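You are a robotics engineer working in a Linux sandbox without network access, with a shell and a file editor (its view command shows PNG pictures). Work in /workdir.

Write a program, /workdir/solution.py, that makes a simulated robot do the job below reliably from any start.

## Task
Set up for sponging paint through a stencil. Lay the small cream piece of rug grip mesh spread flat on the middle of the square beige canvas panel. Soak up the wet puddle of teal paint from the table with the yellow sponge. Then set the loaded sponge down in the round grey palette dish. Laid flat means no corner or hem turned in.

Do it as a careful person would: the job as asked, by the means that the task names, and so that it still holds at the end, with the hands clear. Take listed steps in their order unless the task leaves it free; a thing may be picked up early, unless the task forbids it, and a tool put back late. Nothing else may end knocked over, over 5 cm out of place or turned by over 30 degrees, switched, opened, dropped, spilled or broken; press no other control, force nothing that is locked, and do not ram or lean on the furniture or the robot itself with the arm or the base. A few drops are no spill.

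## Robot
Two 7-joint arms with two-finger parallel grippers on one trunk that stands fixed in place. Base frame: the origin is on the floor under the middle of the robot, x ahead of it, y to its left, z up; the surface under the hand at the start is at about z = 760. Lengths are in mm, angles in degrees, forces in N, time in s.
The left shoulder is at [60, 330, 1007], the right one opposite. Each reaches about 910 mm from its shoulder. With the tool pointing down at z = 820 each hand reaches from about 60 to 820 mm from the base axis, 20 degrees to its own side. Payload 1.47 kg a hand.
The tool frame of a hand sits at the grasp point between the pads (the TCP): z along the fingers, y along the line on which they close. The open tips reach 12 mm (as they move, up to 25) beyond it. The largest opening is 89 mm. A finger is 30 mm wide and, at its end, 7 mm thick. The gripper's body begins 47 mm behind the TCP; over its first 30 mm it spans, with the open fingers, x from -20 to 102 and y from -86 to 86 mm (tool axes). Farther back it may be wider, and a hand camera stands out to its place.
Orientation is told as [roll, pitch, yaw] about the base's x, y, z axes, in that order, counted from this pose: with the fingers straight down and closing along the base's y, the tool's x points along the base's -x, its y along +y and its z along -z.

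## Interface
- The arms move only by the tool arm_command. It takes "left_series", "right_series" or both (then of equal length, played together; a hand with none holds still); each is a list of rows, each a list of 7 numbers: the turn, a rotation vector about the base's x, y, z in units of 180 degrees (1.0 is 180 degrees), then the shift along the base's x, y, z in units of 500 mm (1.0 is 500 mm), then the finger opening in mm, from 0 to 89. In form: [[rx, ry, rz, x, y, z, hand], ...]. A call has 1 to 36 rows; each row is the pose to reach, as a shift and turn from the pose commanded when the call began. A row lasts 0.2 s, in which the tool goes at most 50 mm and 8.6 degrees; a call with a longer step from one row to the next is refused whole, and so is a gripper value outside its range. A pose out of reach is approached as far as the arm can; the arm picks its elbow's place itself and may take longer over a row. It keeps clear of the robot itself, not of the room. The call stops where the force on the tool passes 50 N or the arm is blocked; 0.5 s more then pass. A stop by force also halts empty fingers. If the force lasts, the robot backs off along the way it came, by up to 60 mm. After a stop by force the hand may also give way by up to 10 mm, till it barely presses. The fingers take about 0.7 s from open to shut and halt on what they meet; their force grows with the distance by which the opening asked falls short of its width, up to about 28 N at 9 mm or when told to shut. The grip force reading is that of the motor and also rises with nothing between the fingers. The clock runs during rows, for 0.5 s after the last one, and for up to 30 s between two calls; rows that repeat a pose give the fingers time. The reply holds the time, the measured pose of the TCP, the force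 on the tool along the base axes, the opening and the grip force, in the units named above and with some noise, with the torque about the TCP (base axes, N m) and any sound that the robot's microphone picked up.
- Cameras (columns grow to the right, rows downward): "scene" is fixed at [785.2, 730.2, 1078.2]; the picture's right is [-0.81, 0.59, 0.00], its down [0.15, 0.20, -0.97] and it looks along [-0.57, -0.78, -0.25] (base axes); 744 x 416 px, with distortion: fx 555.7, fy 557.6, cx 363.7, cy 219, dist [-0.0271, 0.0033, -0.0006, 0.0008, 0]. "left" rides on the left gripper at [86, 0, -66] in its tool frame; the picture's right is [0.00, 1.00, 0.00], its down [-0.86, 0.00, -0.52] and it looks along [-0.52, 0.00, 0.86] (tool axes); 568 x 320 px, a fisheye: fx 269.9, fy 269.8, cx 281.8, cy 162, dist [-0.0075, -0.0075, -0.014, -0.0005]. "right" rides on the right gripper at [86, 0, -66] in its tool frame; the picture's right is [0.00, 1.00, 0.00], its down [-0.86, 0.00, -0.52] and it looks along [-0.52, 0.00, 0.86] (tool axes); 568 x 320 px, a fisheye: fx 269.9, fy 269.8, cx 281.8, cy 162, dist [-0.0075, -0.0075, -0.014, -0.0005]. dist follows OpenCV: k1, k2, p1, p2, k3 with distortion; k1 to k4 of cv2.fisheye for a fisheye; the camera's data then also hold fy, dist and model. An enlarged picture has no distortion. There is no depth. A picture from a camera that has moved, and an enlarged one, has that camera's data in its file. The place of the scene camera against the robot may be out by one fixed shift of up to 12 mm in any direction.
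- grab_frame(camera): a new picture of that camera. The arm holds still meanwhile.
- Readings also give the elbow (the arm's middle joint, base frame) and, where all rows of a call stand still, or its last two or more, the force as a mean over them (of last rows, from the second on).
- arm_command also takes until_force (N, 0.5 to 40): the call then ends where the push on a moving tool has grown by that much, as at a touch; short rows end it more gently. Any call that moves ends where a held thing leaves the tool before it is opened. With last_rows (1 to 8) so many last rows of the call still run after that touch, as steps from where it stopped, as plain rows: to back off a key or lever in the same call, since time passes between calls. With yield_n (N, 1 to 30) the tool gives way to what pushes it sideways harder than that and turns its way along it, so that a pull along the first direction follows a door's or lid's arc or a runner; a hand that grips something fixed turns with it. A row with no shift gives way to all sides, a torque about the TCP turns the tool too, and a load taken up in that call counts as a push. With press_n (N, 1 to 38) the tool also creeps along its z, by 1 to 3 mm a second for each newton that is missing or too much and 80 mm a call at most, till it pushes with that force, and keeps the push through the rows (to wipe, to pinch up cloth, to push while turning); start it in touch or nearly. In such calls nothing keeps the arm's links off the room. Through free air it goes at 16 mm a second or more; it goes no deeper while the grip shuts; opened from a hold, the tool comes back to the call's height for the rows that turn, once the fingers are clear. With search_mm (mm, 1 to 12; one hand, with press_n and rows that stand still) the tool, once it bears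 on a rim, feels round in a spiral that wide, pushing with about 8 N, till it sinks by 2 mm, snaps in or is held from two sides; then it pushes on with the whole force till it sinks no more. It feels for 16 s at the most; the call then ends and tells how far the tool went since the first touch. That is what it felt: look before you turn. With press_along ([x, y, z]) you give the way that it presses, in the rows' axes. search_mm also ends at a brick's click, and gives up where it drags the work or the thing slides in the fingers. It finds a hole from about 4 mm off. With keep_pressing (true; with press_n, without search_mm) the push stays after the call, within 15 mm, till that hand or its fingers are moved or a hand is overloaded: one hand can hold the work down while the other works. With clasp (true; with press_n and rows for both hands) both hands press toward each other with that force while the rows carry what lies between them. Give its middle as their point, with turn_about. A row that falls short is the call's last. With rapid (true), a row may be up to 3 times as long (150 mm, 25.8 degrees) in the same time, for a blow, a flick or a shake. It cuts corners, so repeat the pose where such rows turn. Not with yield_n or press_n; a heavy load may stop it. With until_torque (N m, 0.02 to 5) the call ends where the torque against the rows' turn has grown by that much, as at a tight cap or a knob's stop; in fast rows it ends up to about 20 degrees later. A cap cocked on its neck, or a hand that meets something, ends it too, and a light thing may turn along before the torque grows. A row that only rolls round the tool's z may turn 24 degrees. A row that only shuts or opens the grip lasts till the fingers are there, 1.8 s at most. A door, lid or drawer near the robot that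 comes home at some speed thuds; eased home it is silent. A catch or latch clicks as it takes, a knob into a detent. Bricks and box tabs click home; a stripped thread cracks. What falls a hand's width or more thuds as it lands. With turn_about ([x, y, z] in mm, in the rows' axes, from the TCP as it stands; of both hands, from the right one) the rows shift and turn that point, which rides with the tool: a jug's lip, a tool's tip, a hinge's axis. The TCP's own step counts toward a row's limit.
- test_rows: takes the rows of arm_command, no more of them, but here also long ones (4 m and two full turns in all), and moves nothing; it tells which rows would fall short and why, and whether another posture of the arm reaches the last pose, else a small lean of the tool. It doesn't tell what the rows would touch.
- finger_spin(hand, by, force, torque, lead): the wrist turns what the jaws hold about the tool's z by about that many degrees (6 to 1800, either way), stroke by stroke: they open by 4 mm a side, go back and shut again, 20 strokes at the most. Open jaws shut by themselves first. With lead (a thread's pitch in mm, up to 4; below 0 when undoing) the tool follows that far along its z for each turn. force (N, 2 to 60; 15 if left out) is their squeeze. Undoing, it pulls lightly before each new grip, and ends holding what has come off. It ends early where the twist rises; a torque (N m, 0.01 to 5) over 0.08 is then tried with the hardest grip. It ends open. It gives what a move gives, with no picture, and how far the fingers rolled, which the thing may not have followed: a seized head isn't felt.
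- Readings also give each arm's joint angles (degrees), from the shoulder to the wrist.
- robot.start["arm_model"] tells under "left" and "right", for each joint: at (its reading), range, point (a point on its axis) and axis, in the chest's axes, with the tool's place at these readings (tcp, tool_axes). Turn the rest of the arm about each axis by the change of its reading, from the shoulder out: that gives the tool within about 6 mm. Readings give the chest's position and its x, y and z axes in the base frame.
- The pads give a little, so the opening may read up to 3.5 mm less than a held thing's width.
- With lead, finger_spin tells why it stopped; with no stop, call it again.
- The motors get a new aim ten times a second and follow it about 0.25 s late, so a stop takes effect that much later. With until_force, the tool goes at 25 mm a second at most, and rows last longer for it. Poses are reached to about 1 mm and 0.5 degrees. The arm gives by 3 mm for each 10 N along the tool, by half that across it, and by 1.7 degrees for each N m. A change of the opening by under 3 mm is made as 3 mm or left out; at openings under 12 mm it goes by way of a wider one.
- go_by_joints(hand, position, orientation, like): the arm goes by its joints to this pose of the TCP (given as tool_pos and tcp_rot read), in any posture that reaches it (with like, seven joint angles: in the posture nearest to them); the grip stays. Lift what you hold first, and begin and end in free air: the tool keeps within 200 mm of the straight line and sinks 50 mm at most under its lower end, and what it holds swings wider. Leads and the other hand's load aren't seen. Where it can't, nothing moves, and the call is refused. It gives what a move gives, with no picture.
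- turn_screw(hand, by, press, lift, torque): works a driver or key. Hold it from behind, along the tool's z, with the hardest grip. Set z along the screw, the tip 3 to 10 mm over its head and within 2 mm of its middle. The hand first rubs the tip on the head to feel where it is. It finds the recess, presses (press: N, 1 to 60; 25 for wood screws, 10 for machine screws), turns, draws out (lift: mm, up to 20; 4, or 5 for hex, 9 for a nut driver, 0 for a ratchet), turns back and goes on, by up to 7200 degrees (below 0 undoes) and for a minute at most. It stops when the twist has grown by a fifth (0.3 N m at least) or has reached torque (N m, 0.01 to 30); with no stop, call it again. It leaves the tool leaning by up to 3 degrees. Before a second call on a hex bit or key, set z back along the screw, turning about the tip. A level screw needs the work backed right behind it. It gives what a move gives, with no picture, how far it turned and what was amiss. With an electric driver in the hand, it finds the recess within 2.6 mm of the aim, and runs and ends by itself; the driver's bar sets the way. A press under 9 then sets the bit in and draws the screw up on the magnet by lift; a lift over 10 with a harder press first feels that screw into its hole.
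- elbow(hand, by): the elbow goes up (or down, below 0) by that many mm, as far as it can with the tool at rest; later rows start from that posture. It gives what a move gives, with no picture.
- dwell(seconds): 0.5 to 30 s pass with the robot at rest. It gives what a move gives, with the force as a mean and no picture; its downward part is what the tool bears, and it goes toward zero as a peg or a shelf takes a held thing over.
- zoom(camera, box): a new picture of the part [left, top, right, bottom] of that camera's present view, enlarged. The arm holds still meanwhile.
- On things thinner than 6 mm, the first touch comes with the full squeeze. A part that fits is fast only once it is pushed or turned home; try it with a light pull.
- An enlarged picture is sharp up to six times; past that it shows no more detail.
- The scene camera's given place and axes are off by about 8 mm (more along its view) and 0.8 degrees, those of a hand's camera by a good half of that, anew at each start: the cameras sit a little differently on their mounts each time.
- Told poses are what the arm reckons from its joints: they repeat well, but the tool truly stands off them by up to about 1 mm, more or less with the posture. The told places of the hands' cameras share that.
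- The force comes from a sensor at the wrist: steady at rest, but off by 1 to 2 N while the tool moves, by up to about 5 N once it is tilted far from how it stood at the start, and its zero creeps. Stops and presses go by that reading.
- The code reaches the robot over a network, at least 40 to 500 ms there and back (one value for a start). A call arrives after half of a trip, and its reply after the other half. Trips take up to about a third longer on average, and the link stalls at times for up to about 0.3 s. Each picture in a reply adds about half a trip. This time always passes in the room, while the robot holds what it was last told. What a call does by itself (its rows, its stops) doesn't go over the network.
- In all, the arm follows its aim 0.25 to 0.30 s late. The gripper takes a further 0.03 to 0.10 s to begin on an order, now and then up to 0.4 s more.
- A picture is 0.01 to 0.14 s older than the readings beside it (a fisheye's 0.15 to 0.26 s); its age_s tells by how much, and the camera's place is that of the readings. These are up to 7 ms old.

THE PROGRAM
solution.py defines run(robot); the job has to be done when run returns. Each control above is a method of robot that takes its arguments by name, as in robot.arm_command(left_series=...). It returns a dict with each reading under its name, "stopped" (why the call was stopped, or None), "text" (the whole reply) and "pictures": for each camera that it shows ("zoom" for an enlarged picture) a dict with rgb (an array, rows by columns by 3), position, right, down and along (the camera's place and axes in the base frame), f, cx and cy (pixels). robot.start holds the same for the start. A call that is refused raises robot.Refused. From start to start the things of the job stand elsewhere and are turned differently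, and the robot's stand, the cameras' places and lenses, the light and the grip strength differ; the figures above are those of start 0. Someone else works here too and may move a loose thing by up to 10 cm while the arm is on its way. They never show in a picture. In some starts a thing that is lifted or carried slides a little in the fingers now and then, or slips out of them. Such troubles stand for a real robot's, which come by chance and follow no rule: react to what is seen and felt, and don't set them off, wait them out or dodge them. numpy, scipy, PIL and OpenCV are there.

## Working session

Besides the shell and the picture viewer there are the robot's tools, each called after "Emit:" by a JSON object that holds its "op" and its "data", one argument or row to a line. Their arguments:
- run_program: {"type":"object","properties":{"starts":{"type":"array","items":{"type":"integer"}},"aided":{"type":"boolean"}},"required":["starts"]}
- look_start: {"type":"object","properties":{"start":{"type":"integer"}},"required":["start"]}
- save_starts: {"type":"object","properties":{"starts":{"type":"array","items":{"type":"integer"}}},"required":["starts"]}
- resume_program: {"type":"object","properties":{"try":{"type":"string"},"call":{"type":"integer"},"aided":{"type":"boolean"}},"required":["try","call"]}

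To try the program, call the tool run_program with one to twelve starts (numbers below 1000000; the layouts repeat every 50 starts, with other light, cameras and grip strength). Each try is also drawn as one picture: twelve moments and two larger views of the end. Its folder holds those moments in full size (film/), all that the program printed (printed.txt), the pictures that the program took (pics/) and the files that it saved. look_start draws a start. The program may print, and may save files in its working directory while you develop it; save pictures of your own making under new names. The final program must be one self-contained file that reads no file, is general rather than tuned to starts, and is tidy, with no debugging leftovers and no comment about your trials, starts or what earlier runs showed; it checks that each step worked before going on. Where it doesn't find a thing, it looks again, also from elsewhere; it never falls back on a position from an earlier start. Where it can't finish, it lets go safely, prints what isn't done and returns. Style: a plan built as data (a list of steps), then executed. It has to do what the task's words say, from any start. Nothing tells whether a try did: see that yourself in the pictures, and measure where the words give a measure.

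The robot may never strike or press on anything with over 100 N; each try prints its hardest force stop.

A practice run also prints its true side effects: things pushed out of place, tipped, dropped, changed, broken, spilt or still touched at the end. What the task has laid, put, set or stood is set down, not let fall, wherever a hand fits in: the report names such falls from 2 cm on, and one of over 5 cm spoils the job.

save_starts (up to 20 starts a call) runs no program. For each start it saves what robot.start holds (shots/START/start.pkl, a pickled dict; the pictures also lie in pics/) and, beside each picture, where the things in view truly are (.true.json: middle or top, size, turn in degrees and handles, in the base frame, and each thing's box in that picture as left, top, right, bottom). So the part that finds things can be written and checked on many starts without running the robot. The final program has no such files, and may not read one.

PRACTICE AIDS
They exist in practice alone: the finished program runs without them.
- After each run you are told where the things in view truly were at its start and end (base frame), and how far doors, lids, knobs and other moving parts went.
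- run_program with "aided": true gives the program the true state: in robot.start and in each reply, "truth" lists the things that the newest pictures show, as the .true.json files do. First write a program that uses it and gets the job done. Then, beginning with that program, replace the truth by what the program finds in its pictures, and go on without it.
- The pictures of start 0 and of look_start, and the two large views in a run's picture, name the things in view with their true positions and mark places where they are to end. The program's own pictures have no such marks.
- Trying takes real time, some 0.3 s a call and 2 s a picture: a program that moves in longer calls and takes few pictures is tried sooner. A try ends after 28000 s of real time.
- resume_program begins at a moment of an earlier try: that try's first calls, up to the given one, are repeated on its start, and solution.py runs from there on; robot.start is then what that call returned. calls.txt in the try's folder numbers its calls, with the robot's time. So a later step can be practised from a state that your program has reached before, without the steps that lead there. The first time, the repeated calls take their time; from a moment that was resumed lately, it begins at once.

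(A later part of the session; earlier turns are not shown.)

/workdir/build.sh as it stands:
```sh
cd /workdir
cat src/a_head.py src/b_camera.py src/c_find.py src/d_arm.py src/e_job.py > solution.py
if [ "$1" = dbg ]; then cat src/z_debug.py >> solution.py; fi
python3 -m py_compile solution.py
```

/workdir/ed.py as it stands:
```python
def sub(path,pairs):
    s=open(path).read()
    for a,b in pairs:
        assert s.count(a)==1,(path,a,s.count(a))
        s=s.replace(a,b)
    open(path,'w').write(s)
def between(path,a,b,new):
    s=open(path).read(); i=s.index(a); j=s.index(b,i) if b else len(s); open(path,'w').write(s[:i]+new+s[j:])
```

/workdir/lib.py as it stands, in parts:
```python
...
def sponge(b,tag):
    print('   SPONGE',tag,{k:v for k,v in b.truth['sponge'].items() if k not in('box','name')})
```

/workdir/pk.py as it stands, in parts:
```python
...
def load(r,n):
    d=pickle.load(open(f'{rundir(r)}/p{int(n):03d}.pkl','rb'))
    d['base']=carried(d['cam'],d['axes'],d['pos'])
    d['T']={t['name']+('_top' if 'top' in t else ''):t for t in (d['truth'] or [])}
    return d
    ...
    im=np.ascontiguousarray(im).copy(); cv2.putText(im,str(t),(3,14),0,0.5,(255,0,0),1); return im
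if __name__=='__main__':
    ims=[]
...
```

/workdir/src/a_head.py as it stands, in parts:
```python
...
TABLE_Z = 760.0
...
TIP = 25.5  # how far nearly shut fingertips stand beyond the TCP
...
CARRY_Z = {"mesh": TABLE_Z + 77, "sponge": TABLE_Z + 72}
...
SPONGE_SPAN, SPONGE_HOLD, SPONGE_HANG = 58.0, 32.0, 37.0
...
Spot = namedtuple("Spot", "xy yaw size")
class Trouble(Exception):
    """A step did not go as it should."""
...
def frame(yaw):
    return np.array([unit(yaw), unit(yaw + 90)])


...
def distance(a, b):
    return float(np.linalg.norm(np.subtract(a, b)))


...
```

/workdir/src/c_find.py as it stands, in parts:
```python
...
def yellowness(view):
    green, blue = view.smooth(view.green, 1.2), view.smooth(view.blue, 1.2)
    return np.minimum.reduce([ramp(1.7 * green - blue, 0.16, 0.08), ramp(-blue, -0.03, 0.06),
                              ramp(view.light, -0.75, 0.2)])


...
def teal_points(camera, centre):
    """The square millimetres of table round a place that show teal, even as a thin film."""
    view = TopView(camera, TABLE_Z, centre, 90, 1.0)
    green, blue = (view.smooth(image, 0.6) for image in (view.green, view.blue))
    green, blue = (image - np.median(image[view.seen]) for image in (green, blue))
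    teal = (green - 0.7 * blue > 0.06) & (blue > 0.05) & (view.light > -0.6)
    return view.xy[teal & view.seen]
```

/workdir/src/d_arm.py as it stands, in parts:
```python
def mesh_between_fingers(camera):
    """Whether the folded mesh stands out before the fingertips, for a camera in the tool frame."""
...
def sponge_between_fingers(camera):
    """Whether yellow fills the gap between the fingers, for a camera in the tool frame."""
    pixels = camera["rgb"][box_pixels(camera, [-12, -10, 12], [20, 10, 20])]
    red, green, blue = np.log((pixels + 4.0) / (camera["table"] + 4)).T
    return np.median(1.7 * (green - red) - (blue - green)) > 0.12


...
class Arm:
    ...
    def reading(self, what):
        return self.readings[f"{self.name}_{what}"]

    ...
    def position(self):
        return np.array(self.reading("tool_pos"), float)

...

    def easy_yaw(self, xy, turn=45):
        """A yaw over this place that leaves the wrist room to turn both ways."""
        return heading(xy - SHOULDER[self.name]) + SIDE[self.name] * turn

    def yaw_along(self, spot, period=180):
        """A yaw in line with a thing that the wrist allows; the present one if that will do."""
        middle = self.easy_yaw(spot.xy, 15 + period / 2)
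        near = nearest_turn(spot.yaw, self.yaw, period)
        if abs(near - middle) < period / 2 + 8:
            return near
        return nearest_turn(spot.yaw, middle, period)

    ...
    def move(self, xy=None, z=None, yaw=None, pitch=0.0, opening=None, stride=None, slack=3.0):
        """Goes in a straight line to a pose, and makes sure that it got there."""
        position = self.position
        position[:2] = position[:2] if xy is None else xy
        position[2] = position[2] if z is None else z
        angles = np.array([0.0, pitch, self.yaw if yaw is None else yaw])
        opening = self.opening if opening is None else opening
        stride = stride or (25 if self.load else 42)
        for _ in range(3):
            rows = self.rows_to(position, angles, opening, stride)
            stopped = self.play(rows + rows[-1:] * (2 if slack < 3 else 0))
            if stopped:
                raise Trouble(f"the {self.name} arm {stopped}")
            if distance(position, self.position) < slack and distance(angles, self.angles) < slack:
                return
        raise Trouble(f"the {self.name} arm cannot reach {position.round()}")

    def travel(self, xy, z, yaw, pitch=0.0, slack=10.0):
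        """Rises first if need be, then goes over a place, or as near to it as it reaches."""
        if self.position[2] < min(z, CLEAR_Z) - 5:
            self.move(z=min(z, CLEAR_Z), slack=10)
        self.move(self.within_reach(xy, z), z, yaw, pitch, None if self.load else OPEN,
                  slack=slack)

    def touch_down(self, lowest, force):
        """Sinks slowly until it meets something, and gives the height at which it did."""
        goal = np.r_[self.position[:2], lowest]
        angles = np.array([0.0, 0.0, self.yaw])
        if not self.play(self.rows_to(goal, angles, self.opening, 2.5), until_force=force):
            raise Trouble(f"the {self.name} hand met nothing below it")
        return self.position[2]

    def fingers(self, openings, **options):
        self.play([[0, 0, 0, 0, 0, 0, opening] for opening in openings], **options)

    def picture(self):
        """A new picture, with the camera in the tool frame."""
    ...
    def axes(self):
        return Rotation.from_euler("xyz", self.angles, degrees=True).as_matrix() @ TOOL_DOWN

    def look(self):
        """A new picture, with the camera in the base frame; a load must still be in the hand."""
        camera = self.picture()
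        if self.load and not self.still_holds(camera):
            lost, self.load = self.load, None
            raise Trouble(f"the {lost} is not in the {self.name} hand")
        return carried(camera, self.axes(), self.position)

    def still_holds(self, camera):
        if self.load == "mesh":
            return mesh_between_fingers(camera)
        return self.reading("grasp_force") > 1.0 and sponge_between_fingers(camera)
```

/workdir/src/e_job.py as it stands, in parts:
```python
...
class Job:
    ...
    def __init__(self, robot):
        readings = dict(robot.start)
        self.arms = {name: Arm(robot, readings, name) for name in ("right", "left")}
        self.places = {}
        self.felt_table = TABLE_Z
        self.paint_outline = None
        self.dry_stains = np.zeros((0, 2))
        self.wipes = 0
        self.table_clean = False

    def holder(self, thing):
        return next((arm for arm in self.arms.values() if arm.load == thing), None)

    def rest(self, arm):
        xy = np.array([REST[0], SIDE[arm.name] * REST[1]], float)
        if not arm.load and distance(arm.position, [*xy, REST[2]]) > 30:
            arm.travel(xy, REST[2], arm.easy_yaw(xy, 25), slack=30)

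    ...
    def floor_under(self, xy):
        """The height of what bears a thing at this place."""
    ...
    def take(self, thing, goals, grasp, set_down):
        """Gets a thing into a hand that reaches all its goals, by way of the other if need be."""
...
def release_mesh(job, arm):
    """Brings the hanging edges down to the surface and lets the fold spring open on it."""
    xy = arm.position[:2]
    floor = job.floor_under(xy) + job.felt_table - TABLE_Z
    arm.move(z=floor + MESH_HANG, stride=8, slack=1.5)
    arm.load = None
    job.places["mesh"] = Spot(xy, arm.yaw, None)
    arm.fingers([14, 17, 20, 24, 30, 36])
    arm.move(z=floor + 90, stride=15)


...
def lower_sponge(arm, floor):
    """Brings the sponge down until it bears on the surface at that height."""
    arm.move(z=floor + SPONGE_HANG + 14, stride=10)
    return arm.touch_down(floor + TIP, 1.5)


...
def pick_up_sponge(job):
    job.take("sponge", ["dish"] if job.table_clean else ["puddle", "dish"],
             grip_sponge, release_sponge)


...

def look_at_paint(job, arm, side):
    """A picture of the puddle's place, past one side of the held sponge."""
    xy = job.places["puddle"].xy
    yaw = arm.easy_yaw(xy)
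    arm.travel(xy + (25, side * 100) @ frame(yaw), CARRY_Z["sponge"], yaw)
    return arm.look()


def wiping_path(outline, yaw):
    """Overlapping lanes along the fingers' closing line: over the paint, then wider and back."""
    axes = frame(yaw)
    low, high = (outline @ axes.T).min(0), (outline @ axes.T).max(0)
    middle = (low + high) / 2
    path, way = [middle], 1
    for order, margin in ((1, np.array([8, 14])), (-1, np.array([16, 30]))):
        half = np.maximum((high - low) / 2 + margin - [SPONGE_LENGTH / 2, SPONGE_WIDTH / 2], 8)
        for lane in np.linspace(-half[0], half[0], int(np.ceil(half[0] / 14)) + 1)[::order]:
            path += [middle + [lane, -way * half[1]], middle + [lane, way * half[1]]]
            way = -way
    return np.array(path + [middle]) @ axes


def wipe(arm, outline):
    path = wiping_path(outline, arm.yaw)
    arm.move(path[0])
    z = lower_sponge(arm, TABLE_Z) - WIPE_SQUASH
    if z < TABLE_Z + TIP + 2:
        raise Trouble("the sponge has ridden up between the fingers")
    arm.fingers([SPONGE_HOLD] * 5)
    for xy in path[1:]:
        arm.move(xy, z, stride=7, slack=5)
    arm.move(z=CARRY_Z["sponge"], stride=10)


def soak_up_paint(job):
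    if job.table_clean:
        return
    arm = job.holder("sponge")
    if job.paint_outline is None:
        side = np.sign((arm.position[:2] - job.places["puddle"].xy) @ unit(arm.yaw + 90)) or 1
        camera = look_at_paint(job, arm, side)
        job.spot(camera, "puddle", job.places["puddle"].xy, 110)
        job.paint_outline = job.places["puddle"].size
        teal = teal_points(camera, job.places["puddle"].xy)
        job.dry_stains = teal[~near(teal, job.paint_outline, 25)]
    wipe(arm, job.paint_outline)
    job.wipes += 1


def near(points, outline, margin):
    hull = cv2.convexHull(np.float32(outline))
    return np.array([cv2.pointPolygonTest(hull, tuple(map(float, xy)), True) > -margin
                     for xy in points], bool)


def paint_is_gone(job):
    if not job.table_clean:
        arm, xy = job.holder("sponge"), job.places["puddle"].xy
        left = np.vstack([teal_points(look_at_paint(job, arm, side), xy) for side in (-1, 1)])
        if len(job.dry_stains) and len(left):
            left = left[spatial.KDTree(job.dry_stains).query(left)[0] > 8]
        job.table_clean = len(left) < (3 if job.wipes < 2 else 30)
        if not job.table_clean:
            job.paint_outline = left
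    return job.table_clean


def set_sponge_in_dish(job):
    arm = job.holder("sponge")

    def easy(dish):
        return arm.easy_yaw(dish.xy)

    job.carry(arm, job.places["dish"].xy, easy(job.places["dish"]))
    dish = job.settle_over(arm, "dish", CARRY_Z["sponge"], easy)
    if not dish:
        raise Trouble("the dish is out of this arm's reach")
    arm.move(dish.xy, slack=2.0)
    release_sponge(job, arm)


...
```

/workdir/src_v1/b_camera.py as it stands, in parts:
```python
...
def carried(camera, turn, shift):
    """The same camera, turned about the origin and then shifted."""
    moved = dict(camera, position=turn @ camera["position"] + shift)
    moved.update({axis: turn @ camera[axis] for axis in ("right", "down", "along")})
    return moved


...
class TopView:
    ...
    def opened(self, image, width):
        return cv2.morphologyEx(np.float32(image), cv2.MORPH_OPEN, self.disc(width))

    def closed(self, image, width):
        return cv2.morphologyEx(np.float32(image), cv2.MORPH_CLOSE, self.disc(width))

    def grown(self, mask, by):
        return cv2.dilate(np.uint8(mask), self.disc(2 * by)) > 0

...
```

Emit:
{"op": "run_program", "data": {
  "starts": [4,5,6,7,8,9,10,11,12,13],
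  "aided": true
}}

```text
start 4: the program ran to its end; ended at 151 s after 97 calls; force stops 0; side effects: none; picture: runs/012_start4/film.png
truly, at the start (base frame, mm): rug grip mesh middle [395.0, 220.0, 761.0], its own corners [[372.0, 253.0, 761.0], [361.0, 198.0, 761.0], [422.0, 186.0, 761.0], [434.0, 241.0, 761.0]], 100% lying open; canvas face top [375.0, -260.0, 764.0], turned -90.0 degrees; sponge middle [326.0, -85.0, 774.0]; palette top [310.0, 395.0, 764.0], turned -141.0 degrees; canvas panel middle [375.0, -260.0, 762.0], turned -90.0 degrees; brayer roller middle [550.0, -265.0, 775.0], turned to 0.3 degrees (shut 0.0, open 360.0); brayer middle [545.0, -331.0, 771.0], turned 86.0 degrees; gear stamp middle [665.0, -255.0, 773.0], turned -86.0 degrees; clock stamp middle [660.0, -330.0, 773.0], turned -97.0 degrees; palette middle [310.0, 395.0, 769.0], turned -141.0 degrees; journal page middle [699.0, 118.0, 761.0], its own corners [[570.0, 209.0, 761.0], [581.0, 27.0, 761.0], [823.0, 37.0, 761.0], [820.0, 219.0, 761.0]], 100% lying open; craft mat middle [703.0, 110.0, 760.0], its own corners [[500.0, 362.0, 760.0], [500.0, -142.0, 760.0], [906.0, -142.0, 760.0], [906.0, 362.0, 760.0]], 100% lying open; sepia ink pad lid middle [774.0, -285.0, 776.0], turned to -0.0 degrees (shut 0.0, open 170.0); sepia ink pad middle [777.0, -285.0, 767.0], turned -90.0 degrees; teal paint flip lid middle [822.0, -46.0, 855.0], turned to -0.0 degrees (shut 0.0, open 160.0); bottle cap middle [823.0, -45.0, 846.0], turned -23.0 degrees
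truly, at the end (base frame, mm): rug grip mesh middle [375.0, -259.0, 765.0], its own corners [[346.0, -231.0, 765.0], [346.0, -287.0, 765.0], [408.0, -287.0, 765.0], [408.0, -231.0, 765.0]], 100% lying open; canvas face top [375.0, -260.0, 764.0], turned -90.0 degrees; sponge middle [311.0, 394.0, 778.0]; palette top [310.0, 395.0, 764.0], turned -141.0 degrees; palette middle [310.0, 395.0, 769.0], turned -141.0 degrees; canvas panel middle [375.0, -260.0, 762.0], turned -90.0 degrees; brayer middle [545.0, -331.0, 771.0], turned 86.0 degrees; brayer roller middle [550.0, -265.0, 775.0], turned to 0.3 degrees (shut 0.0, open 360.0); clock stamp middle [660.0, -330.0, 773.0], turned -97.0 degrees
truly, parts that move: brayer roller turns from 0 (shut) to 360 (open) degrees: 0.3 at the start, 0.3 to 0.3 on the way, 0.3 at the end; sepia ink pad lid turns from 0 (shut) to 170 (open) degrees: -0 at the start, -0 to -0 on the way, -0 at the end; teal paint flip lid turns from 0 (shut) to 160 (open) degrees: -0 at the start, -0 to -0 on the way, -0 at the end; white paint flip lid turns from 0 (shut) to 160 (open) degrees: -0 at the start, -0 to -0 on the way, -0 at the end
setback: soak up the puddle: the check failed

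start 5: the program ran to its end; ended at 178 s after 97 calls; force stops 0; side effects: none; picture: runs/012_start5/film.png
truly, at the start (base frame, mm): rug grip mesh middle [495.0, 170.0, 761.0], its own corners [[472.0, 203.0, 761.0], [461.0, 148.0, 761.0], [522.0, 136.0, 761.0], [533.0, 191.0, 761.0]], 100% lying open; canvas face top [475.0, -310.0, 764.0], turned -90.0 degrees; sponge middle [378.0, -92.0, 774.0]; palette top [531.0, 405.0, 764.0], turned -35.0 degrees; canvas panel middle [475.0, -310.0, 762.0], turned -90.0 degrees; brayer roller middle [650.0, -315.0, 775.0], turned to 0.3 degrees (shut 0.0, open 360.0); brayer middle [645.0, -381.0, 771.0], turned 86.0 degrees; gear stamp middle [765.0, -305.0, 773.0], turned -86.0 degrees
truly, at the end (base frame, mm): rug grip mesh middle [475.0, -313.0, 765.0], its own corners [[504.0, -286.0, 765.0], [448.0, -283.0, 765.0], [445.0, -345.0, 765.0], [501.0, -348.0, 765.0]], 100% lying open; canvas face top [475.0, -310.0, 764.0], turned -90.0 degrees; sponge middle [531.0, 405.0, 778.0]; palette top [531.0, 405.0, 764.0], turned -35.0 degrees; canvas panel middle [475.0, -310.0, 762.0], turned -90.0 degrees; palette middle [531.0, 405.0, 769.0], turned -35.0 degrees; brayer middle [645.0, -381.0, 771.0], turned 86.0 degrees; brayer roller middle [650.0, -315.0, 775.0], turned to 0.3 degrees (shut 0.0, open 360.0)
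truly, parts that move: brayer roller turns from 0 (shut) to 360 (open) degrees: 0.3 at the start, 0.3 to 0.3 on the way, 0.3 at the end; white paint flip lid turns from 0 (shut) to 160 (open) degrees: -0 at the start, -0 to -0 on the way, -0 at the end; sepia ink pad lid turns from 0 (shut) to 170 (open) degrees: -0 at the start, -0 to -0 on the way, -0 at the end
setback: soak up the puddle: the check failed

start 6: the program ran to its end; ended at 135 s after 97 calls; force stops 0; side effects: none; picture: runs/012_start6/film.png
truly, at the start (base frame, mm): rug grip mesh middle [495.0, 170.0, 761.0], its own corners [[472.0, 203.0, 761.0], [461.0, 148.0, 761.0], [522.0, 136.0, 761.0], [533.0, 191.0, 761.0]], 100% lying open; canvas face top [475.0, -310.0, 764.0], turned -90.0 degrees; sponge middle [414.0, -175.0, 774.0]; palette top [493.0, 560.0, 764.0], turned 39.0 degrees; canvas panel middle [475.0, -310.0, 762.0], turned -90.0 degrees; brayer roller middle [650.0, -315.0, 775.0], turned to 0.3 degrees (shut 0.0, open 360.0); brayer middle [645.0, -381.0, 771.0], turned 86.0 degrees; palette middle [493.0, 560.0, 769.0], turned 39.0 degrees
truly, at the end (base frame, mm): rug grip mesh middle [476.0, -313.0, 765.0], its own corners [[502.0, -283.0, 765.0], [447.0, -285.0, 765.0], [449.0, -347.0, 765.0], [505.0, -345.0, 765.0]], 100% lying open; canvas face top [475.0, -310.0, 764.0], turned -90.0 degrees; sponge middle [491.0, 558.0, 778.0]; palette top [493.0, 560.0, 764.0], turned 39.0 degrees; canvas panel middle [475.0, -310.0, 762.0], turned -90.0 degrees; palette middle [493.0, 560.0, 769.0], turned 39.0 degrees; brayer middle [645.0, -381.0, 771.0], turned 86.0 degrees; brayer roller middle [650.0, -315.0, 775.0], turned to 0.3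 degrees (shut 0.0, open 360.0)
truly, parts that move: brayer roller turns from 0 (shut) to 360 (open) degrees: 0.3 at the start, 0.3 to 0.3 on the way, 0.3 at the end; sepia ink pad lid turns from 0 (shut) to 170 (open) degrees: -0 at the start, -0 to -0 on the way, -0 at the end; teal paint flip lid turns from 0 (shut) to 160 (open) degrees: -0 at the start, -0 to -0 on the way, -0 at the end
setback: soak up the puddle: the check failed

start 7: the program ran to its end; ended at 169 s after 97 calls; force stops 0; side effects: none; picture: runs/012_start7/film.png
truly, at the start (base frame, mm): rug grip mesh middle [445.0, 170.0, 761.0], its own corners [[422.0, 203.0, 761.0], [411.0, 148.0, 761.0], [472.0, 136.0, 761.0], [483.0, 191.0, 761.0]], 100% lying open; canvas face top [425.0, -310.0, 764.0], turned -90.0 degrees; sponge middle [429.0, -166.0, 774.0]; palette top [399.0, 506.0, 764.0], turned -162.0 degrees; canvas panel middle [425.0, -310.0, 762.0], turned -90.0 degrees; brayer roller middle [600.0, -315.0, 775.0], turned to 0.3 degrees (shut 0.0, open 360.0); brayer middle [595.0, -381.0, 771.0], turned 86.0 degrees; gear stamp middle [715.0, -305.0, 773.0], turned -86.0 degrees; clock stamp middle [710.0, -380.0, 773.0], turned -97.0 degrees; palette middle [399.0, 506.0, 769.0], turned -162.0 degrees
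truly, at the end (base frame, mm): rug grip mesh middle [425.0, -308.0, 765.0], its own corners [[453.0, -280.0, 765.0], [398.0, -279.0, 765.0], [397.0, -341.0, 765.0], [453.0, -342.0, 765.0]], 100% lying open; canvas face top [425.0, -310.0, 764.0], turned -90.0 degrees; sponge middle [400.0, 503.0, 778.0]; palette top [399.0, 506.0, 764.0], turned -162.0 degrees; palette middle [399.0, 506.0, 769.0], turned -162.0 degrees; canvas panel middle [425.0, -310.0, 762.0], turned -90.0 degrees; brayer middle [595.0, -381.0, 771.0], turned 86.0 degrees; brayer roller middle [600.0, -315.0, 775.0], turned to 0.3 degrees (shut 0.0, open 360.0)
truly, parts that move: brayer roller turns from 0 (shut) to 360 (open) degrees: 0.3 at the start, 0.3 to 0.3 on the way, 0.3 at the end; white paint flip lid turns from 0 (shut) to 160 (open) degrees: -0 at the start, -0 to -0 on the way, -0 at the end; teal paint flip lid turns from 0 (shut) to 160 (open) degrees: -0 at the start, -0 to -0 on the way, -0 at the end; sepia ink pad lid turns from 0 (shut) to 170 (open) degrees: -0 at the start, -0 to -0 on the way, -0 at the end
setback: soak up the puddle: the check failed

start 8: the program ran to its end; ended at 163 s after 97 calls; force stops 0; side effects: none; picture: runs/012_start8/film.png
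truly, at the start (base frame, mm): rug grip mesh middle [495.0, 220.0, 761.0], its own corners [[472.0, 253.0, 761.0], [461.0, 198.0, 761.0], [522.0, 186.0, 761.0], [534.0, 241.0, 761.0]], 100% lying open; canvas face top [475.0, -260.0, 764.0], turned -90.0 degrees; sponge middle [567.0, 111.0, 774.0]; palette top [398.0, 414.0, 764.0], turned -63.0 degrees; canvas panel middle [475.0, -260.0, 762.0], turned -90.0 degrees; palette middle [398.0, 414.0, 769.0], turned -63.0 degrees; brayer roller middle [650.0, -265.0, 775.0], turned to 0.3 degrees (shut 0.0, open 360.0)
truly, at the end (base frame, mm): rug grip mesh middle [474.0, -262.0, 765.0], its own corners [[445.0, -235.0, 765.0], [446.0, -290.0, 765.0], [509.0, -288.0, 765.0], [507.0, -233.0, 765.0]], 100% lying open; canvas face top [475.0, -260.0, 764.0], turned -90.0 degrees; sponge middle [397.0, 412.0, 778.0]; palette top [398.0, 414.0, 764.0], turned -63.0 degrees; palette middle [398.0, 414.0, 769.0], turned -63.0 degrees; canvas panel middle [475.0, -260.0, 762.0], turned -90.0 degrees; brayer middle [645.0, -331.0, 771.0], turned 86.0 degrees
truly, parts that move: brayer roller turns from 0 (shut) to 360 (open) degrees: 0.3 at the start, 0.3 to 0.3 on the way, 0.3 at the end; white paint flip lid turns from 0 (shut) to 160 (open) degrees: -0 at the start, -0 to -0 on the way, -0 at the end; teal paint flip lid turns from 0 (shut) to 160 (open) degrees: -0 at the start, -0 to -0 on the way, -0 at the end; sepia ink pad lid turns from 0 (shut) to 170 (open) degrees: -0 at the start, -0 to -0 on the way, -0 at the end
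setback: soak up the puddle: the check failed

start 9: the program ran to its end; ended at 153 s after 99 calls; force stops 0; side effects: none; picture: runs/012_start9/film.png
truly, at the start (base frame, mm): rug grip mesh middle [495.0, 170.0, 761.0], its own corners [[472.0, 203.0, 761.0], [461.0, 148.0, 761.0], [522.0, 136.0, 761.0], [533.0, 191.0, 761.0]], 100% lying open; canvas face top [475.0, -310.0, 764.0], turned -90.0 degrees; sponge middle [365.0, -88.0, 774.0]; palette top [397.0, 530.0, 764.0], turned -116.0 degrees; canvas panel middle [475.0, -310.0, 762.0], turned -90.0 degrees; brayer roller middle [650.0, -315.0, 775.0], turned to 0.3 degrees (shut 0.0, open 360.0); brayer middle [645.0, -381.0, 771.0], turned 86.0 degrees; gear stamp middle [765.0, -305.0, 773.0], turned -86.0 degrees
truly, at the end (base frame, mm): rug grip mesh middle [476.0, -310.0, 765.0], its own corners [[504.0, -281.0, 765.0], [448.0, -282.0, 765.0], [449.0, -344.0, 765.0], [505.0, -344.0, 765.0]], 100% lying open; canvas face top [475.0, -310.0, 764.0], turned -90.0 degrees; sponge middle [396.0, 526.0, 778.0]; palette top [397.0, 530.0, 764.0], turned -116.0 degrees; palette middle [397.0, 530.0, 769.0], turned -116.0 degrees; canvas panel middle [475.0, -310.0, 762.0], turned -90.0 degrees; brayer middle [645.0, -381.0, 771.0], turned 86.0 degrees; brayer roller middle [650.0, -315.0, 775.0], turned to 0.3 degrees (shut 0.0, open 360.0)
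truly, parts that move: brayer roller turns from 0 (shut) to 360 (open) degrees: 0.3 at the start, 0.3 to 0.3 on the way, 0.3 at the end; sepia ink pad lid turns from 0 (shut) to 170 (open) degrees: -0 at the start, -0 to -0 on the way, -0 at the end
setback: soak up the puddle: the check failed

start 10: the program ran to its end; ended at 160 s after 97 calls; force stops 0; side effects: none; picture: runs/012_start10/film.png
truly, at the start (base frame, mm): rug grip mesh middle [395.0, 170.0, 761.0], its own corners [[372.0, 203.0, 761.0], [361.0, 148.0, 761.0], [422.0, 136.0, 761.0], [433.0, 191.0, 761.0]], 100% lying open; canvas face top [375.0, -310.0, 764.0], turned -90.0 degrees; sponge middle [442.0, -163.0, 774.0]; palette top [310.0, 399.0, 764.0], turned 135.0 degrees; canvas panel middle [375.0, -310.0, 762.0], turned -90.0 degrees; brayer roller middle [550.0, -315.0, 775.0], turned to 0.3 degrees (shut 0.0, open 360.0); brayer middle [545.0, -381.0, 771.0], turned 86.0 degrees; gear stamp middle [665.0, -305.0, 773.0], turned -86.0 degrees; clock stamp middle [660.0, -380.0, 773.0], turned -97.0 degrees; palette middle [310.0, 399.0, 769.0], turned 135.0 degrees
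truly, at the end (base frame, mm): rug grip mesh middle [375.0, -308.0, 765.0], its own corners [[405.0, -281.0, 765.0], [349.0, -277.0, 765.0], [344.0, -339.0, 765.0], [400.0, -343.0, 765.0]], 100% lying open; canvas face top [375.0, -310.0, 764.0], turned -90.0 degrees; sponge middle [310.0, 396.0, 778.0]; palette top [310.0, 399.0, 764.0], turned 135.0 degrees; palette middle [310.0, 399.0, 769.0], turned 135.0 degrees; canvas panel middle [375.0, -310.0, 762.0], turned -90.0 degrees; brayer middle [545.0, -381.0, 771.0], turned 86.0 degrees; brayer roller middle [550.0, -315.0, 775.0], turned to 0.3 degrees (shut 0.0, open 360.0); flat brush middle [614.0, 556.0, 766.0], turned -4.0 degrees; clock stamp middle [660.0, -380.0, 773.0], turned -97.0 degrees; narrow brush middle [609.0, 601.0, 766.0], turned 3.0 degrees
truly, parts that move: brayer roller turns from 0 (shut) to 360 (open) degrees: 0.3 at the start, 0.3 to 0.3 on the way, 0.3 at the end; white paint flip lid turns from 0 (shut) to 160 (open) degrees: -0 at the start, -0 to -0 on the way, -0 at the end; teal paint flip lid turns from 0 (shut) to 160 (open) degrees: -0 at the start, -0 to -0 on the way, -0 at the end; sepia ink pad lid turns from 0 (shut) to 170 (open) degrees: -0 at the start, -0 to -0 on the way, -0 at the end
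setback: soak up the puddle: the check failed

start 11: the program ran to its end; ended at 183 s after 98 calls; force stops 0; side effects: none; picture: runs/012_start11/film.png
truly, at the start (base frame, mm): rug grip mesh middle [445.0, 120.0, 761.0], its own corners [[422.0, 153.0, 761.0], [411.0, 98.0, 761.0], [472.0, 86.0, 761.0], [483.0, 141.0, 761.0]], 100% lying open; canvas face top [425.0, -360.0, 764.0], turned -90.0 degrees; sponge middle [359.0, -190.0, 774.0]; palette top [396.0, 452.0, 764.0], turned -162.0 degrees; canvas panel middle [425.0, -360.0, 762.0], turned -90.0 degrees; brayer roller middle [600.0, -365.0, 775.0], turned to 0.3 degrees (shut 0.0, open 360.0); brayer middle [595.0, -431.0, 771.0], turned 86.0 degrees; gear stamp middle [715.0, -355.0, 773.0], turned -86.0 degrees; clock stamp middle [710.0, -430.0, 773.0], turned -97.0 degrees
truly, at the end (base frame, mm): rug grip mesh middle [427.0, -360.0, 765.0], its own corners [[451.0, -328.0, 765.0], [396.0, -335.0, 765.0], [404.0, -397.0, 765.0], [459.0, -389.0, 765.0]], 100% lying open; canvas face top [425.0, -360.0, 764.0], turned -90.0 degrees; sponge middle [395.0, 450.0, 778.0]; palette top [396.0, 452.0, 764.0], turned -162.0 degrees; palette middle [396.0, 452.0, 769.0], turned -162.0 degrees; canvas panel middle [425.0, -360.0, 762.0], turned -90.0 degrees; brayer middle [595.0, -431.0, 771.0], turned 86.0 degrees; brayer roller middle [600.0, -365.0, 775.0], turned to 0.3 degrees (shut 0.0, open 360.0)
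truly, parts that move: brayer roller turns from 0 (shut) to 360 (open) degrees: 0.3 at the start, 0.3 to 0.3 on the way, 0.3 at the end; white paint flip lid turns from 0 (shut) to 160 (open) degrees: -0 at the start, -0 to -0 on the way, -0 at the end; teal paint flip lid turns from 0 (shut) to 160 (open) degrees: -0 at the start, -0 to -0 on the way, -0 at the end; sepia ink pad lid turns from 0 (shut) to 170 (open) degrees: -0 at the start, -0 to -0 on the way, -0 at the end
setback: soak up the puddle: the check failed

start 12: the program ran to its end; ended at 113 s after 77 calls; force stops 0; side effects: none; picture: runs/012_start12/film.png
truly, at the start (base frame, mm): rug grip mesh middle [445.0, 220.0, 761.0], its own corners [[422.0, 253.0, 761.0], [411.0, 198.0, 761.0], [472.0, 186.0, 761.0], [484.0, 241.0, 761.0]], 100% lying open; canvas face top [425.0, -260.0, 764.0], turned -90.0 degrees; sponge middle [312.0, -215.0, 774.0]; palette top [426.0, 375.0, 764.0], turned 56.0 degrees; canvas panel middle [425.0, -260.0, 762.0], turned -90.0 degrees; palette middle [426.0, 375.0, 769.0], turned 56.0 degrees; brayer roller middle [600.0, -265.0, 775.0], turned to 0.3 degrees (shut 0.0, open 360.0); brayer middle [595.0, -331.0, 771.0], turned 86.0 degrees; gear stamp middle [715.0, -255.0, 773.0], turned -86.0 degrees; clock stamp middle [710.0, -330.0, 773.0], turned -97.0 degrees; journal page middle [749.0, 118.0, 761.0], its own corners [[620.0, 209.0, 761.0], [631.0, 27.0, 761.0], [873.0, 37.0, 761.0], [870.0, 219.0, 761.0]], 100% lying open
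truly, at the end (base frame, mm): rug grip mesh middle [424.0, -258.0, 765.0], its own corners [[395.0, -230.0, 765.0], [395.0, -286.0, 765.0], [458.0, -286.0, 765.0], [458.0, -230.0, 765.0]], 100% lying open; canvas face top [425.0, -260.0, 764.0], turned -90.0 degrees; sponge middle [424.0, 374.0, 778.0]; palette top [426.0, 375.0, 764.0], turned 56.0 degrees; palette middle [426.0, 375.0, 769.0], turned 56.0 degrees; canvas panel middle [425.0, -260.0, 762.0], turned -90.0 degrees; brayer middle [595.0, -331.0, 771.0], turned 86.0 degrees; brayer roller middle [600.0, -265.0, 775.0], turned to 0.3 degrees (shut 0.0, open 360.0)
truly, parts that move: brayer roller turns from 0 (shut) to 360 (open) degrees: 0.3 at the start, 0.3 to 0.3 on the way, 0.3 at the end; white paint flip lid turns from 0 (shut) to 160 (open) degrees: -0 at the start, -0 to -0 on the way, -0 at the end; teal paint flip lid turns from 0 (shut) to 160 (open) degrees: -0 at the start, -0 to -0 on the way, -0 at the end; sepia ink pad lid turns from 0 (shut) to 170 (open) degrees: -0 at the start, -0 to -0 on the way, -0 at the end

start 13: the program ran to its end; ended at 163 s after 97 calls; force stops 0; side effects: none; picture: runs/012_start13/film.png
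truly, at the start (base frame, mm): rug grip mesh middle [445.0, 120.0, 761.0], its own corners [[422.0, 153.0, 761.0], [411.0, 98.0, 761.0], [472.0, 86.0, 761.0], [483.0, 141.0, 761.0]], 100% lying open; canvas face top [425.0, -360.0, 764.0], turned -90.0 degrees; sponge middle [495.0, -171.0, 774.0]; palette top [442.0, 502.0, 764.0], turned -156.0 degrees; canvas panel middle [425.0, -360.0, 762.0], turned -90.0 degrees; brayer roller middle [600.0, -365.0, 775.0], turned to 0.3 degrees (shut 0.0, open 360.0); brayer middle [595.0, -431.0, 771.0], turned 86.0 degrees; palette middle [442.0, 502.0, 769.0], turned -156.0 degrees; gear stamp middle [715.0, -355.0, 773.0], turned -86.0 degrees
truly, at the end (base frame, mm): rug grip mesh middle [427.0, -360.0, 765.0], its own corners [[455.0, -331.0, 765.0], [399.0, -331.0, 765.0], [399.0, -393.0, 765.0], [455.0, -393.0, 765.0]], 100% lying open; canvas face top [425.0, -360.0, 764.0], turned -90.0 degrees; sponge middle [443.0, 500.0, 778.0]; palette top [442.0, 502.0, 764.0], turned -156.0 degrees; canvas panel middle [425.0, -360.0, 762.0], turned -90.0 degrees; palette middle [442.0, 502.0, 769.0], turned -156.0 degrees; brayer middle [595.0, -431.0, 771.0], turned 86.0 degrees; brayer roller middle [600.0, -365.0, 775.0], turned to 0.3 degrees (shut 0.0, open 360.0)
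truly, parts that move: brayer roller turns from 0 (shut) to 360 (open) degrees: 0.3 at the start, 0.3 to 0.3 on the way, 0.3 at the end; white paint flip lid turns from 0 (shut) to 160 (open) degrees: -0 at the start, -0 to -0 on the way, -0 at the end; teal paint flip lid turns from 0 (shut) to 160 (open) degrees: -0 at the start, -0 to -0 on the way, -0 at the end; sepia ink pad lid turns from 0 (shut) to 170 (open) degrees: -0 at the start, -0 to -0 on the way, -0 at the end
setback: soak up the puddle: the check failed
```

```bash
cd /workdir && python3 rep.py 12 | cut -c1-170
```

```text
012_start4 j7max 155.8 pinch ['9.1'] teal [4198, 6, 1, 0, 0] spread [0.92, 0.9, 0.72, 0.81] none 0 ['setback: soak up the puddle: the check failed']
012_start5 j7max 172.7 pinch ['10.5'] teal [4581, 26, 5, 0, 1] spread [0.87, 0.9, 0.82, 0.78] none 0 ['setback: soak up the puddle: the check failed']
012_start6 j7max 173.3 pinch ['10.9'] teal [4096, 6, 0, 0, 0] spread [0.87, 0.91, 0.86, 0.89] none 0 ['setback: soak up the puddle: the check failed']
012_start7 j7max 169.7 pinch ['10.8'] teal [4288, 8, 6, 0, 1] spread [0.97, 0.86, 0.86, 0.89] none 0 ['setback: soak up the puddle: the check failed']
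012_start8 j7max 175.5 pinch ['9.7'] teal [4109, 9, 4, 8, 0] spread [0.87, 0.79, 0.7, 0.82] none 0 ['setback: soak up the puddle: the check failed']
012_start9 j7max 173.3 pinch ['11.3'] teal [4614, 12, 4, 0, 0] spread [0.86, 0.9, 0.85, 0.92] none 0 ['setback: soak up the puddle: the check failed']
012_start10 j7max 152.4 pinch ['9.5'] teal [4265, 20, 6, 0, 0] spread [0.84, 0.86, 0.83, 0.8] none 0 ['setback: soak up the puddle: the check failed']
012_start11 j7max 163.8 pinch ['10.7'] teal [4142, 18, 0, 0, 0] spread [0.88, 0.86, 0.85, 0.89] none 0 ['setback: soak up the puddle: the check failed']
012_start12 j7max 165.0 pinch ['9.9'] teal [4113, 1, 0] spread [0.93, 0.84, 0.91, 0.92] none 0 []
012_start13 j7max 148.3 pinch ['10.8'] teal [4133, 0, 11, 8, 3] spread [0.9, 0.85, 0.69, 0.66] none 0 ['setback: soak up the puddle: the check failed']
```

View /workdir/v/t.png

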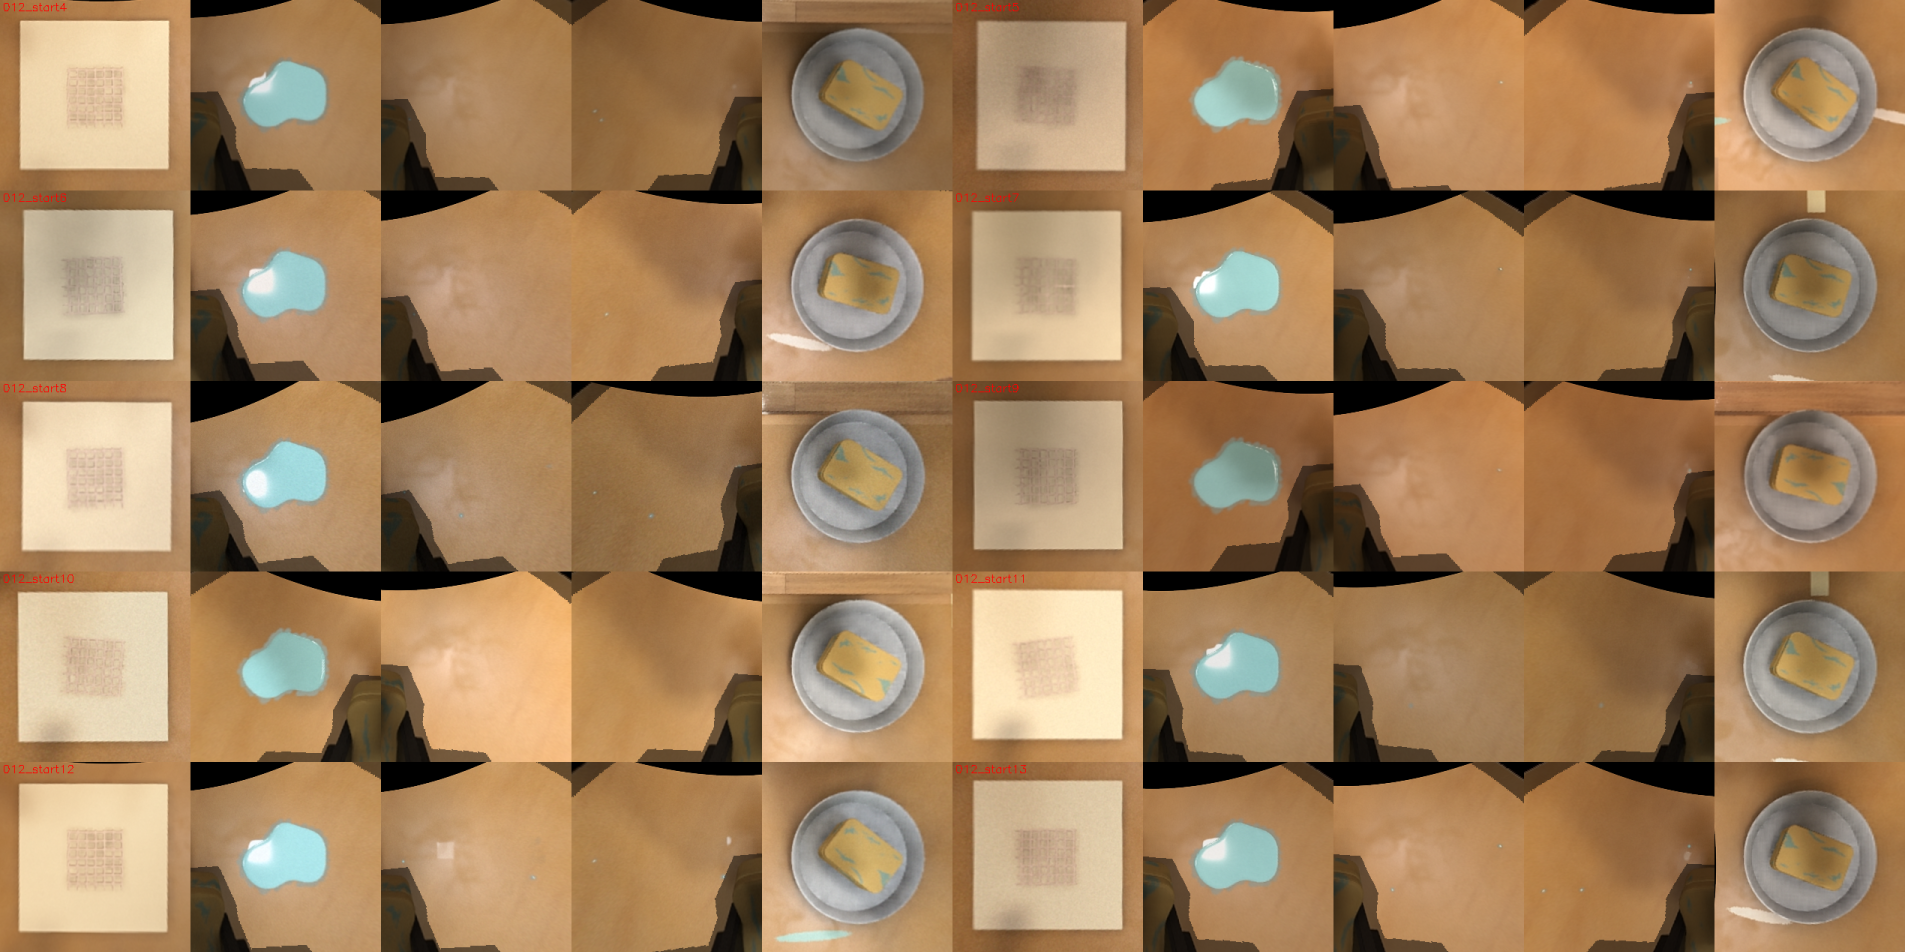

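```bash
cd /workdir && grep -H "j7 -1[67]\|j7 1[67]" runs/012_start*/log.txt | sed 's/runs.012_//; s/.log.txt//; s/F\[.*j7/j7/' | cut -c1-100 | head -24; for d in runs/012_start*; do echo $d $(grep "sponge rel" $d/log.txt | sed 's/.*rel//' | sed -n '1p;$p') $(grep "PIC.*mesh" $d/log.txt | sed 's/.*top//' | sed -n '1p;$p'); done | cut -c6-170
```

```text
start11:   53.7 l n16  [359.3, -190.6, 909.9] [-0.2, 0.0, -41.8] j7 -161.3 
start11:   55.4 l n2  [359.0, -190.9, 838.5] [0.2, -0.2, -44.1] j7 -163.6 
start11:   57.3 l n3  [358.1, -189.1, 838.4] [0.2, -0.2, -44.1] j7 -163.6 
start11:   59.0 l n4  [359.1, -188.5, 796.6] [-0.1, 0.5, -44.1] j7 -163.8 
start11:   61.1 l n4  [359.3, -188.9, 797.4] [-0.1, 0.4, -44.1] j7 -163.8 
start11:   62.5 l n3  [358.1, -188.3, 830.7] [-0.3, 0.0, -44.1] j7 -163.6 
start12:   25.4 r n10  [487.0, -139.5, 836.9] [-0.5, -0.1, -3.9] j7 -165.0 
start12:   31.3 r n6  [425.5, -258.3, 806.7] [0.0, 0.1, -1.4] j7 -164.6 
start12:   33.3 r n6  [425.5, -258.2, 806.7] [0.0, 0.1, -1.4] j7 -164.6 
start5:   45.8 r n7  [329.8, -429.9, 1060.1] [0.3, -0.2, -45.6] j7 -172.3 
start5:   178.3 r n7  [329.8, -429.8, 1060.0] [0.2, 0.0, -45.1] j7 -172.7 
start6:   39.5 r n7  [330.7, -429.9, 1059.8] [0.1, 0.1, -45.3] j7 -173.1 
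start6:   134.8 r n7  [329.5, -430.1, 1060.7] [0.2, 0.0, -45.1] j7 -173.3 
start7:   44.1 r n6  [329.9, -430.6, 1059.8] [-0.1, 0.2, -45.0] j7 -169.6 
start7:   168.9 r n6  [330.8, -431.2, 1060.0] [-0.2, 0.1, -44.9] j7 -169.7 
start8:   31.9 r n10  [507.6, -141.3, 837.0] [0.1, 0.0, -3.9] j7 -160.6 
start8:   33.9 r n6  [473.4, -261.3, 837.4] [0.0, -0.2, -1.0] j7 -171.3 
start8:   35.0 r n1  [473.4, -262.0, 837.2] [-0.1, -0.1, -1.0] j7 -171.2 
start8:   36.9 r n3  [473.4, -260.2, 837.0] [-0.1, -0.1, -1.0] j7 -171.0 
start8:   38.9 r n6  [473.7, -260.8, 807.0] [0.3, 0.3, -0.9] j7 -175.4 
start8:   41.5 r n6  [473.8, -260.9, 806.2] [0.3, 0.3, -1.0] j7 -175.5 
start8:   43.9 r n4  [472.8, -260.3, 854.1] [-0.1, 0.0, -0.9] j7 -169.5 
start8:   45.3 r n1  [472.7, -260.0, 870.0] [-0.1, 0.0, -0.9] j7 -168.2 
start8:   46.3 r n1  [474.3, -260.6, 910.2] [-0.1, 0.0, -0.9] j7 -166.4 
012_start10 [ 0.1 -0.1 24.9] [ 0.2 -0.1 25.1] 821.0 low [795.0, 796.0, 797.0, 796.0] 822.0 low [793.0, 798.0, 794.0, 799.0]
012_start11 [-2.5 0.2 24.7] [-1. 0.1 25.2] 821.0 low [797.0, 796.0, 795.0, 797.0] 821.0 low [793.0, 797.0, 794.0, 800.0]
012_start12 [-0.3 0.1 26.2] [ 0.2 -0.4 26. ] 822.0 low [797.0, 796.0, 796.0, 796.0] 822.0 low [798.0, 797.0, 797.0, 796.0]
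012_start13 [ 1.2 -0.3 25.5] [ 1. 0. 26.6] 822.0 low [797.0, 797.0, 797.0, 797.0] 823.0 low [796.0, 801.0, 792.0, 797.0]
012_start4 [-1.7 -0. 25.7] [-2.2 0.2 25.5] 822.0 low [797.0, 796.0, 796.0, 797.0] 822.0 low [796.0, 796.0, 796.0, 797.0]
012_start5 [-0.9 -0.2 25.4] [-0.5 -0.5 25.9] 822.0 low [797.0, 795.0, 797.0, 798.0] 822.0 low [795.0, 798.0, 794.0, 799.0]
012_start6 [ 2. 0.4 25.3] [ 1.2 -0.8 25.6] 822.0 low [797.0, 795.0, 796.0, 799.0] 823.0 low [796.0, 799.0, 792.0, 799.0]
012_start7 [ 1.7 0.2 25.8] [ 0.7 0.1 26.3] 822.0 low [796.0, 796.0, 797.0, 798.0] 823.0 low [793.0, 797.0, 796.0, 803.0]
012_start8 [-0.3 0.6 27.1] [-0.2 -0.6 26. ] 822.0 low [796.0, 797.0, 799.0, 795.0] 822.0 low [796.0, 796.0, 799.0, 795.0]
012_start9 [-1.3 1.6 25.6] [-0.4 -0.3 25.5] 821.0 low [798.0, 795.0, 793.0, 801.0] 823.0 low [795.0, 796.0, 793.0, 804.0]
```

```bash
cd /workdir && python3 - <<'E'
from ed import *
J='src/e_job.py'; A='src/d_arm.py'; F='src/c_find.py'
sub(A,[("turn=45):","turn=50):"),("15 + period / 2","35 + period / 2"),
('''            if stopped:
                raise Trouble(f"the {self.name} arm {stopped}")
''','''            if stopped:
                raise Trouble(f"the {self.name} arm {stopped}")
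''')])
between(A,'    def look(self):',None,'''    def look(self):
        """A new picture, with the camera in the base frame; a load must still be in the hand."""
        camera = self.picture()
        if self.load and not self.still_holds(camera):
            raise Trouble(f"the {self.load} is not in the {self.name} hand")
        return carried(camera, self.axes(), self.position)

    def still_holds(self, camera):
        if self.load == "mesh":
            return mesh_between_fingers(camera)
        return self.feels_sponge() and sponge_between_fingers(camera)

    def feels_sponge(self):
        return self.reading("grasp_force") > 1.0
''')
sub(F,[("    return view.xy[teal & view.seen]","    sponge = view.grown(view.closed(view.opened(yellowness(view) > 0.5, 5), 25), 4)\n    return view.xy[teal & view.seen & ~sponge]")])
sub(J,[("""        self.paint_outline = None
        self.dry_stains = np.zeros((0, 2))
        self.wipes = 0
        self.table_clean = False
""","        self.dry_stains = None\n"),
("arm.easy_yaw(xy, 25), slack=30","arm.easy_yaw(xy), slack=30"),
("""    job.take("sponge", ["dish"] if job.table_clean else ["puddle", "dish"],
             grip_sponge, release_sponge)""","""    goals = [goal for goal in ("puddle", "dish") if goal in job.places]
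    job.take("sponge", goals, grip_sponge, release_sponge)"""),
("""    return arm.touch_down(floor + TIP, 1.5)""","""    if not arm.feels_sponge():
        raise Trouble(f"the sponge is not in the {arm.name} hand")
    return arm.touch_down(floor + TIP + 2, 1.5)"""),
("""    if z < TABLE_Z + TIP + 2:
        raise Trouble("the sponge has ridden up between the fingers")
    arm.fingers([SPONGE_HOLD] * 5)
""","""    z = max(z, TABLE_Z + TIP + 2)
    arm.fingers([SPONGE_HOLD] * 5)
"""),
("""            arm.load = None


def give_up""","""            job.let_go(arm)


def give_up"""),
("""    arm.load = None
    job.places["mesh"] = Spot(xy, arm.yaw, None)
""","    job.let_go(arm)\n"),
("""    arm.load = None
    job.places["sponge"] = Spot(xy, arm.yaw, None)
""","    job.let_go(arm)\n"),
("    def rest(self, arm):",'''    def let_go(self, arm):
        """Notes that the hand's load now lies below it."""
        self.places[arm.load] = Spot(arm.position[:2], arm.yaw, None)
        arm.load = None

    def rest(self, arm):'''),
("""    xy = arm.position[:2]
    floor = job.floor_under(xy) + job""","""    floor = job.floor_under(arm.position[:2]) + job"""),
("""    xy = arm.position[:2]
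    floor = job.floor_under(xy)
    lower_sponge""","""    floor = job.floor_under(arm.position[:2])
    lower_sponge"""),
])
between(J,'def look_at_paint','def wiping_path','''def near(points, outline, margin):
    hull = cv2.convexHull(np.float32(outline))
    return np.array([cv2.pointPolygonTest(hull, tuple(map(float, xy)), True) > -margin
                     for xy in points], bool)


def wet_paint(job, arm):
    """The square millimetres of wet paint, as seen past either side of the held sponge."""
    puddle = job.places["puddle"]
    yaw = arm.easy_yaw(puddle.xy)
    places = [puddle.xy + (25, aside) @ frame(yaw) for aside in (-100, 100)]
    teal = []
    for xy in sorted(places, key=lambda xy: distance(xy, arm.position[:2])):
        arm.travel(xy, CARRY_Z["sponge"], yaw)
        teal.append(teal_points(arm.look(), puddle.xy))
    teal = np.unique(np.vstack(teal), axis=0)
    if job.dry_stains is None:
        job.dry_stains = teal[~near(teal, puddle.size, 25)]
    if len(job.dry_stains) and len(teal):
        teal = teal[spatial.KDTree(job.dry_stains).query(teal)[0] > 8]
    return teal


''')
between(J,'def soak_up_paint','def set_sponge_in_dish','''def soak_up_paint(job):
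    """Wipes the puddle, and then wherever beads of it have stayed behind."""
    arm = job.holder("sponge")
    for _ in range(2):
        paint = wet_paint(job, arm)
        if not len(paint):
            return
        wipe(arm, paint)


def paint_is_gone(job):
    if len(wet_paint(job, job.holder("sponge"))) < 30:
        del job.places["puddle"]
    return "puddle" not in job.places


''')
s=open(J).read().replace("def wiping_path(outline, yaw)","def wiping_path(paint, yaw)").replace("(outline @ axes.T).min(0), (outline @ axes.T).max(0)","(paint @ axes.T).min(0), (paint @ axes.T).max(0)").replace("def wipe(arm, outline)","def wipe(arm, paint)").replace("wiping_path(outline, arm.yaw)","wiping_path(paint, arm.yaw)")
open(J,'w').write(s)
sub('src/z_debug.py',[("> 330","> 400")])
E
cat > q6.py <<'E'
import re
exec(open('pk.py').read().split("if __name__")[0])
for D in sorted(glob.glob('runs/012_*')):
    L=open(D+'/log.txt').read().splitlines(); o=[]
    for l in L:
        w=l.split()
        if w[0]=='PIC': pic=int(w[1])
        if w[0]=='SPOT' and w[1]=='puddle' and w[2]!='None': pud=np.array(eval(l[l.index('['):l.index(']')+1]))
        if w[0]=='TEAL':
            d=pickle.load(open(f'{D}/p{pic:03d}.pkl','rb')); o.append((int(w[1]),len(teal_points(carried(d['cam'],d['axes'],d['pos']),pud))))
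    print(D[9:],o)
E
python3 q6.py; sh build.sh dbg
```

```text
start10 [(4265, 4267), (20, 19), (6, 6), (0, 0), (0, 0)]
start11 [(4142, 4141), (18, 18), (0, 0), (0, 0), (0, 0)]
start12 [(4113, 4114), (1, 1), (0, 0)]
start13 [(4133, 4136), (0, 0), (11, 11), (8, 8), (3, 3)]
start4 [(4198, 4200), (6, 6), (1, 1), (0, 0), (0, 0)]
start5 [(4581, 4583), (26, 26), (5, 7), (0, 0), (1, 1)]
start6 [(4096, 4094), (6, 7), (0, 0), (0, 0), (0, 0)]
start7 [(4288, 4287), (8, 8), (6, 5), (0, 0), (1, 1)]
start8 [(4109, 4111), (9, 9), (4, 5), (8, 8), (0, 0)]
start9 [(4614, 4611), (12, 12), (4, 4), (0, 0), (0, 0)]
```

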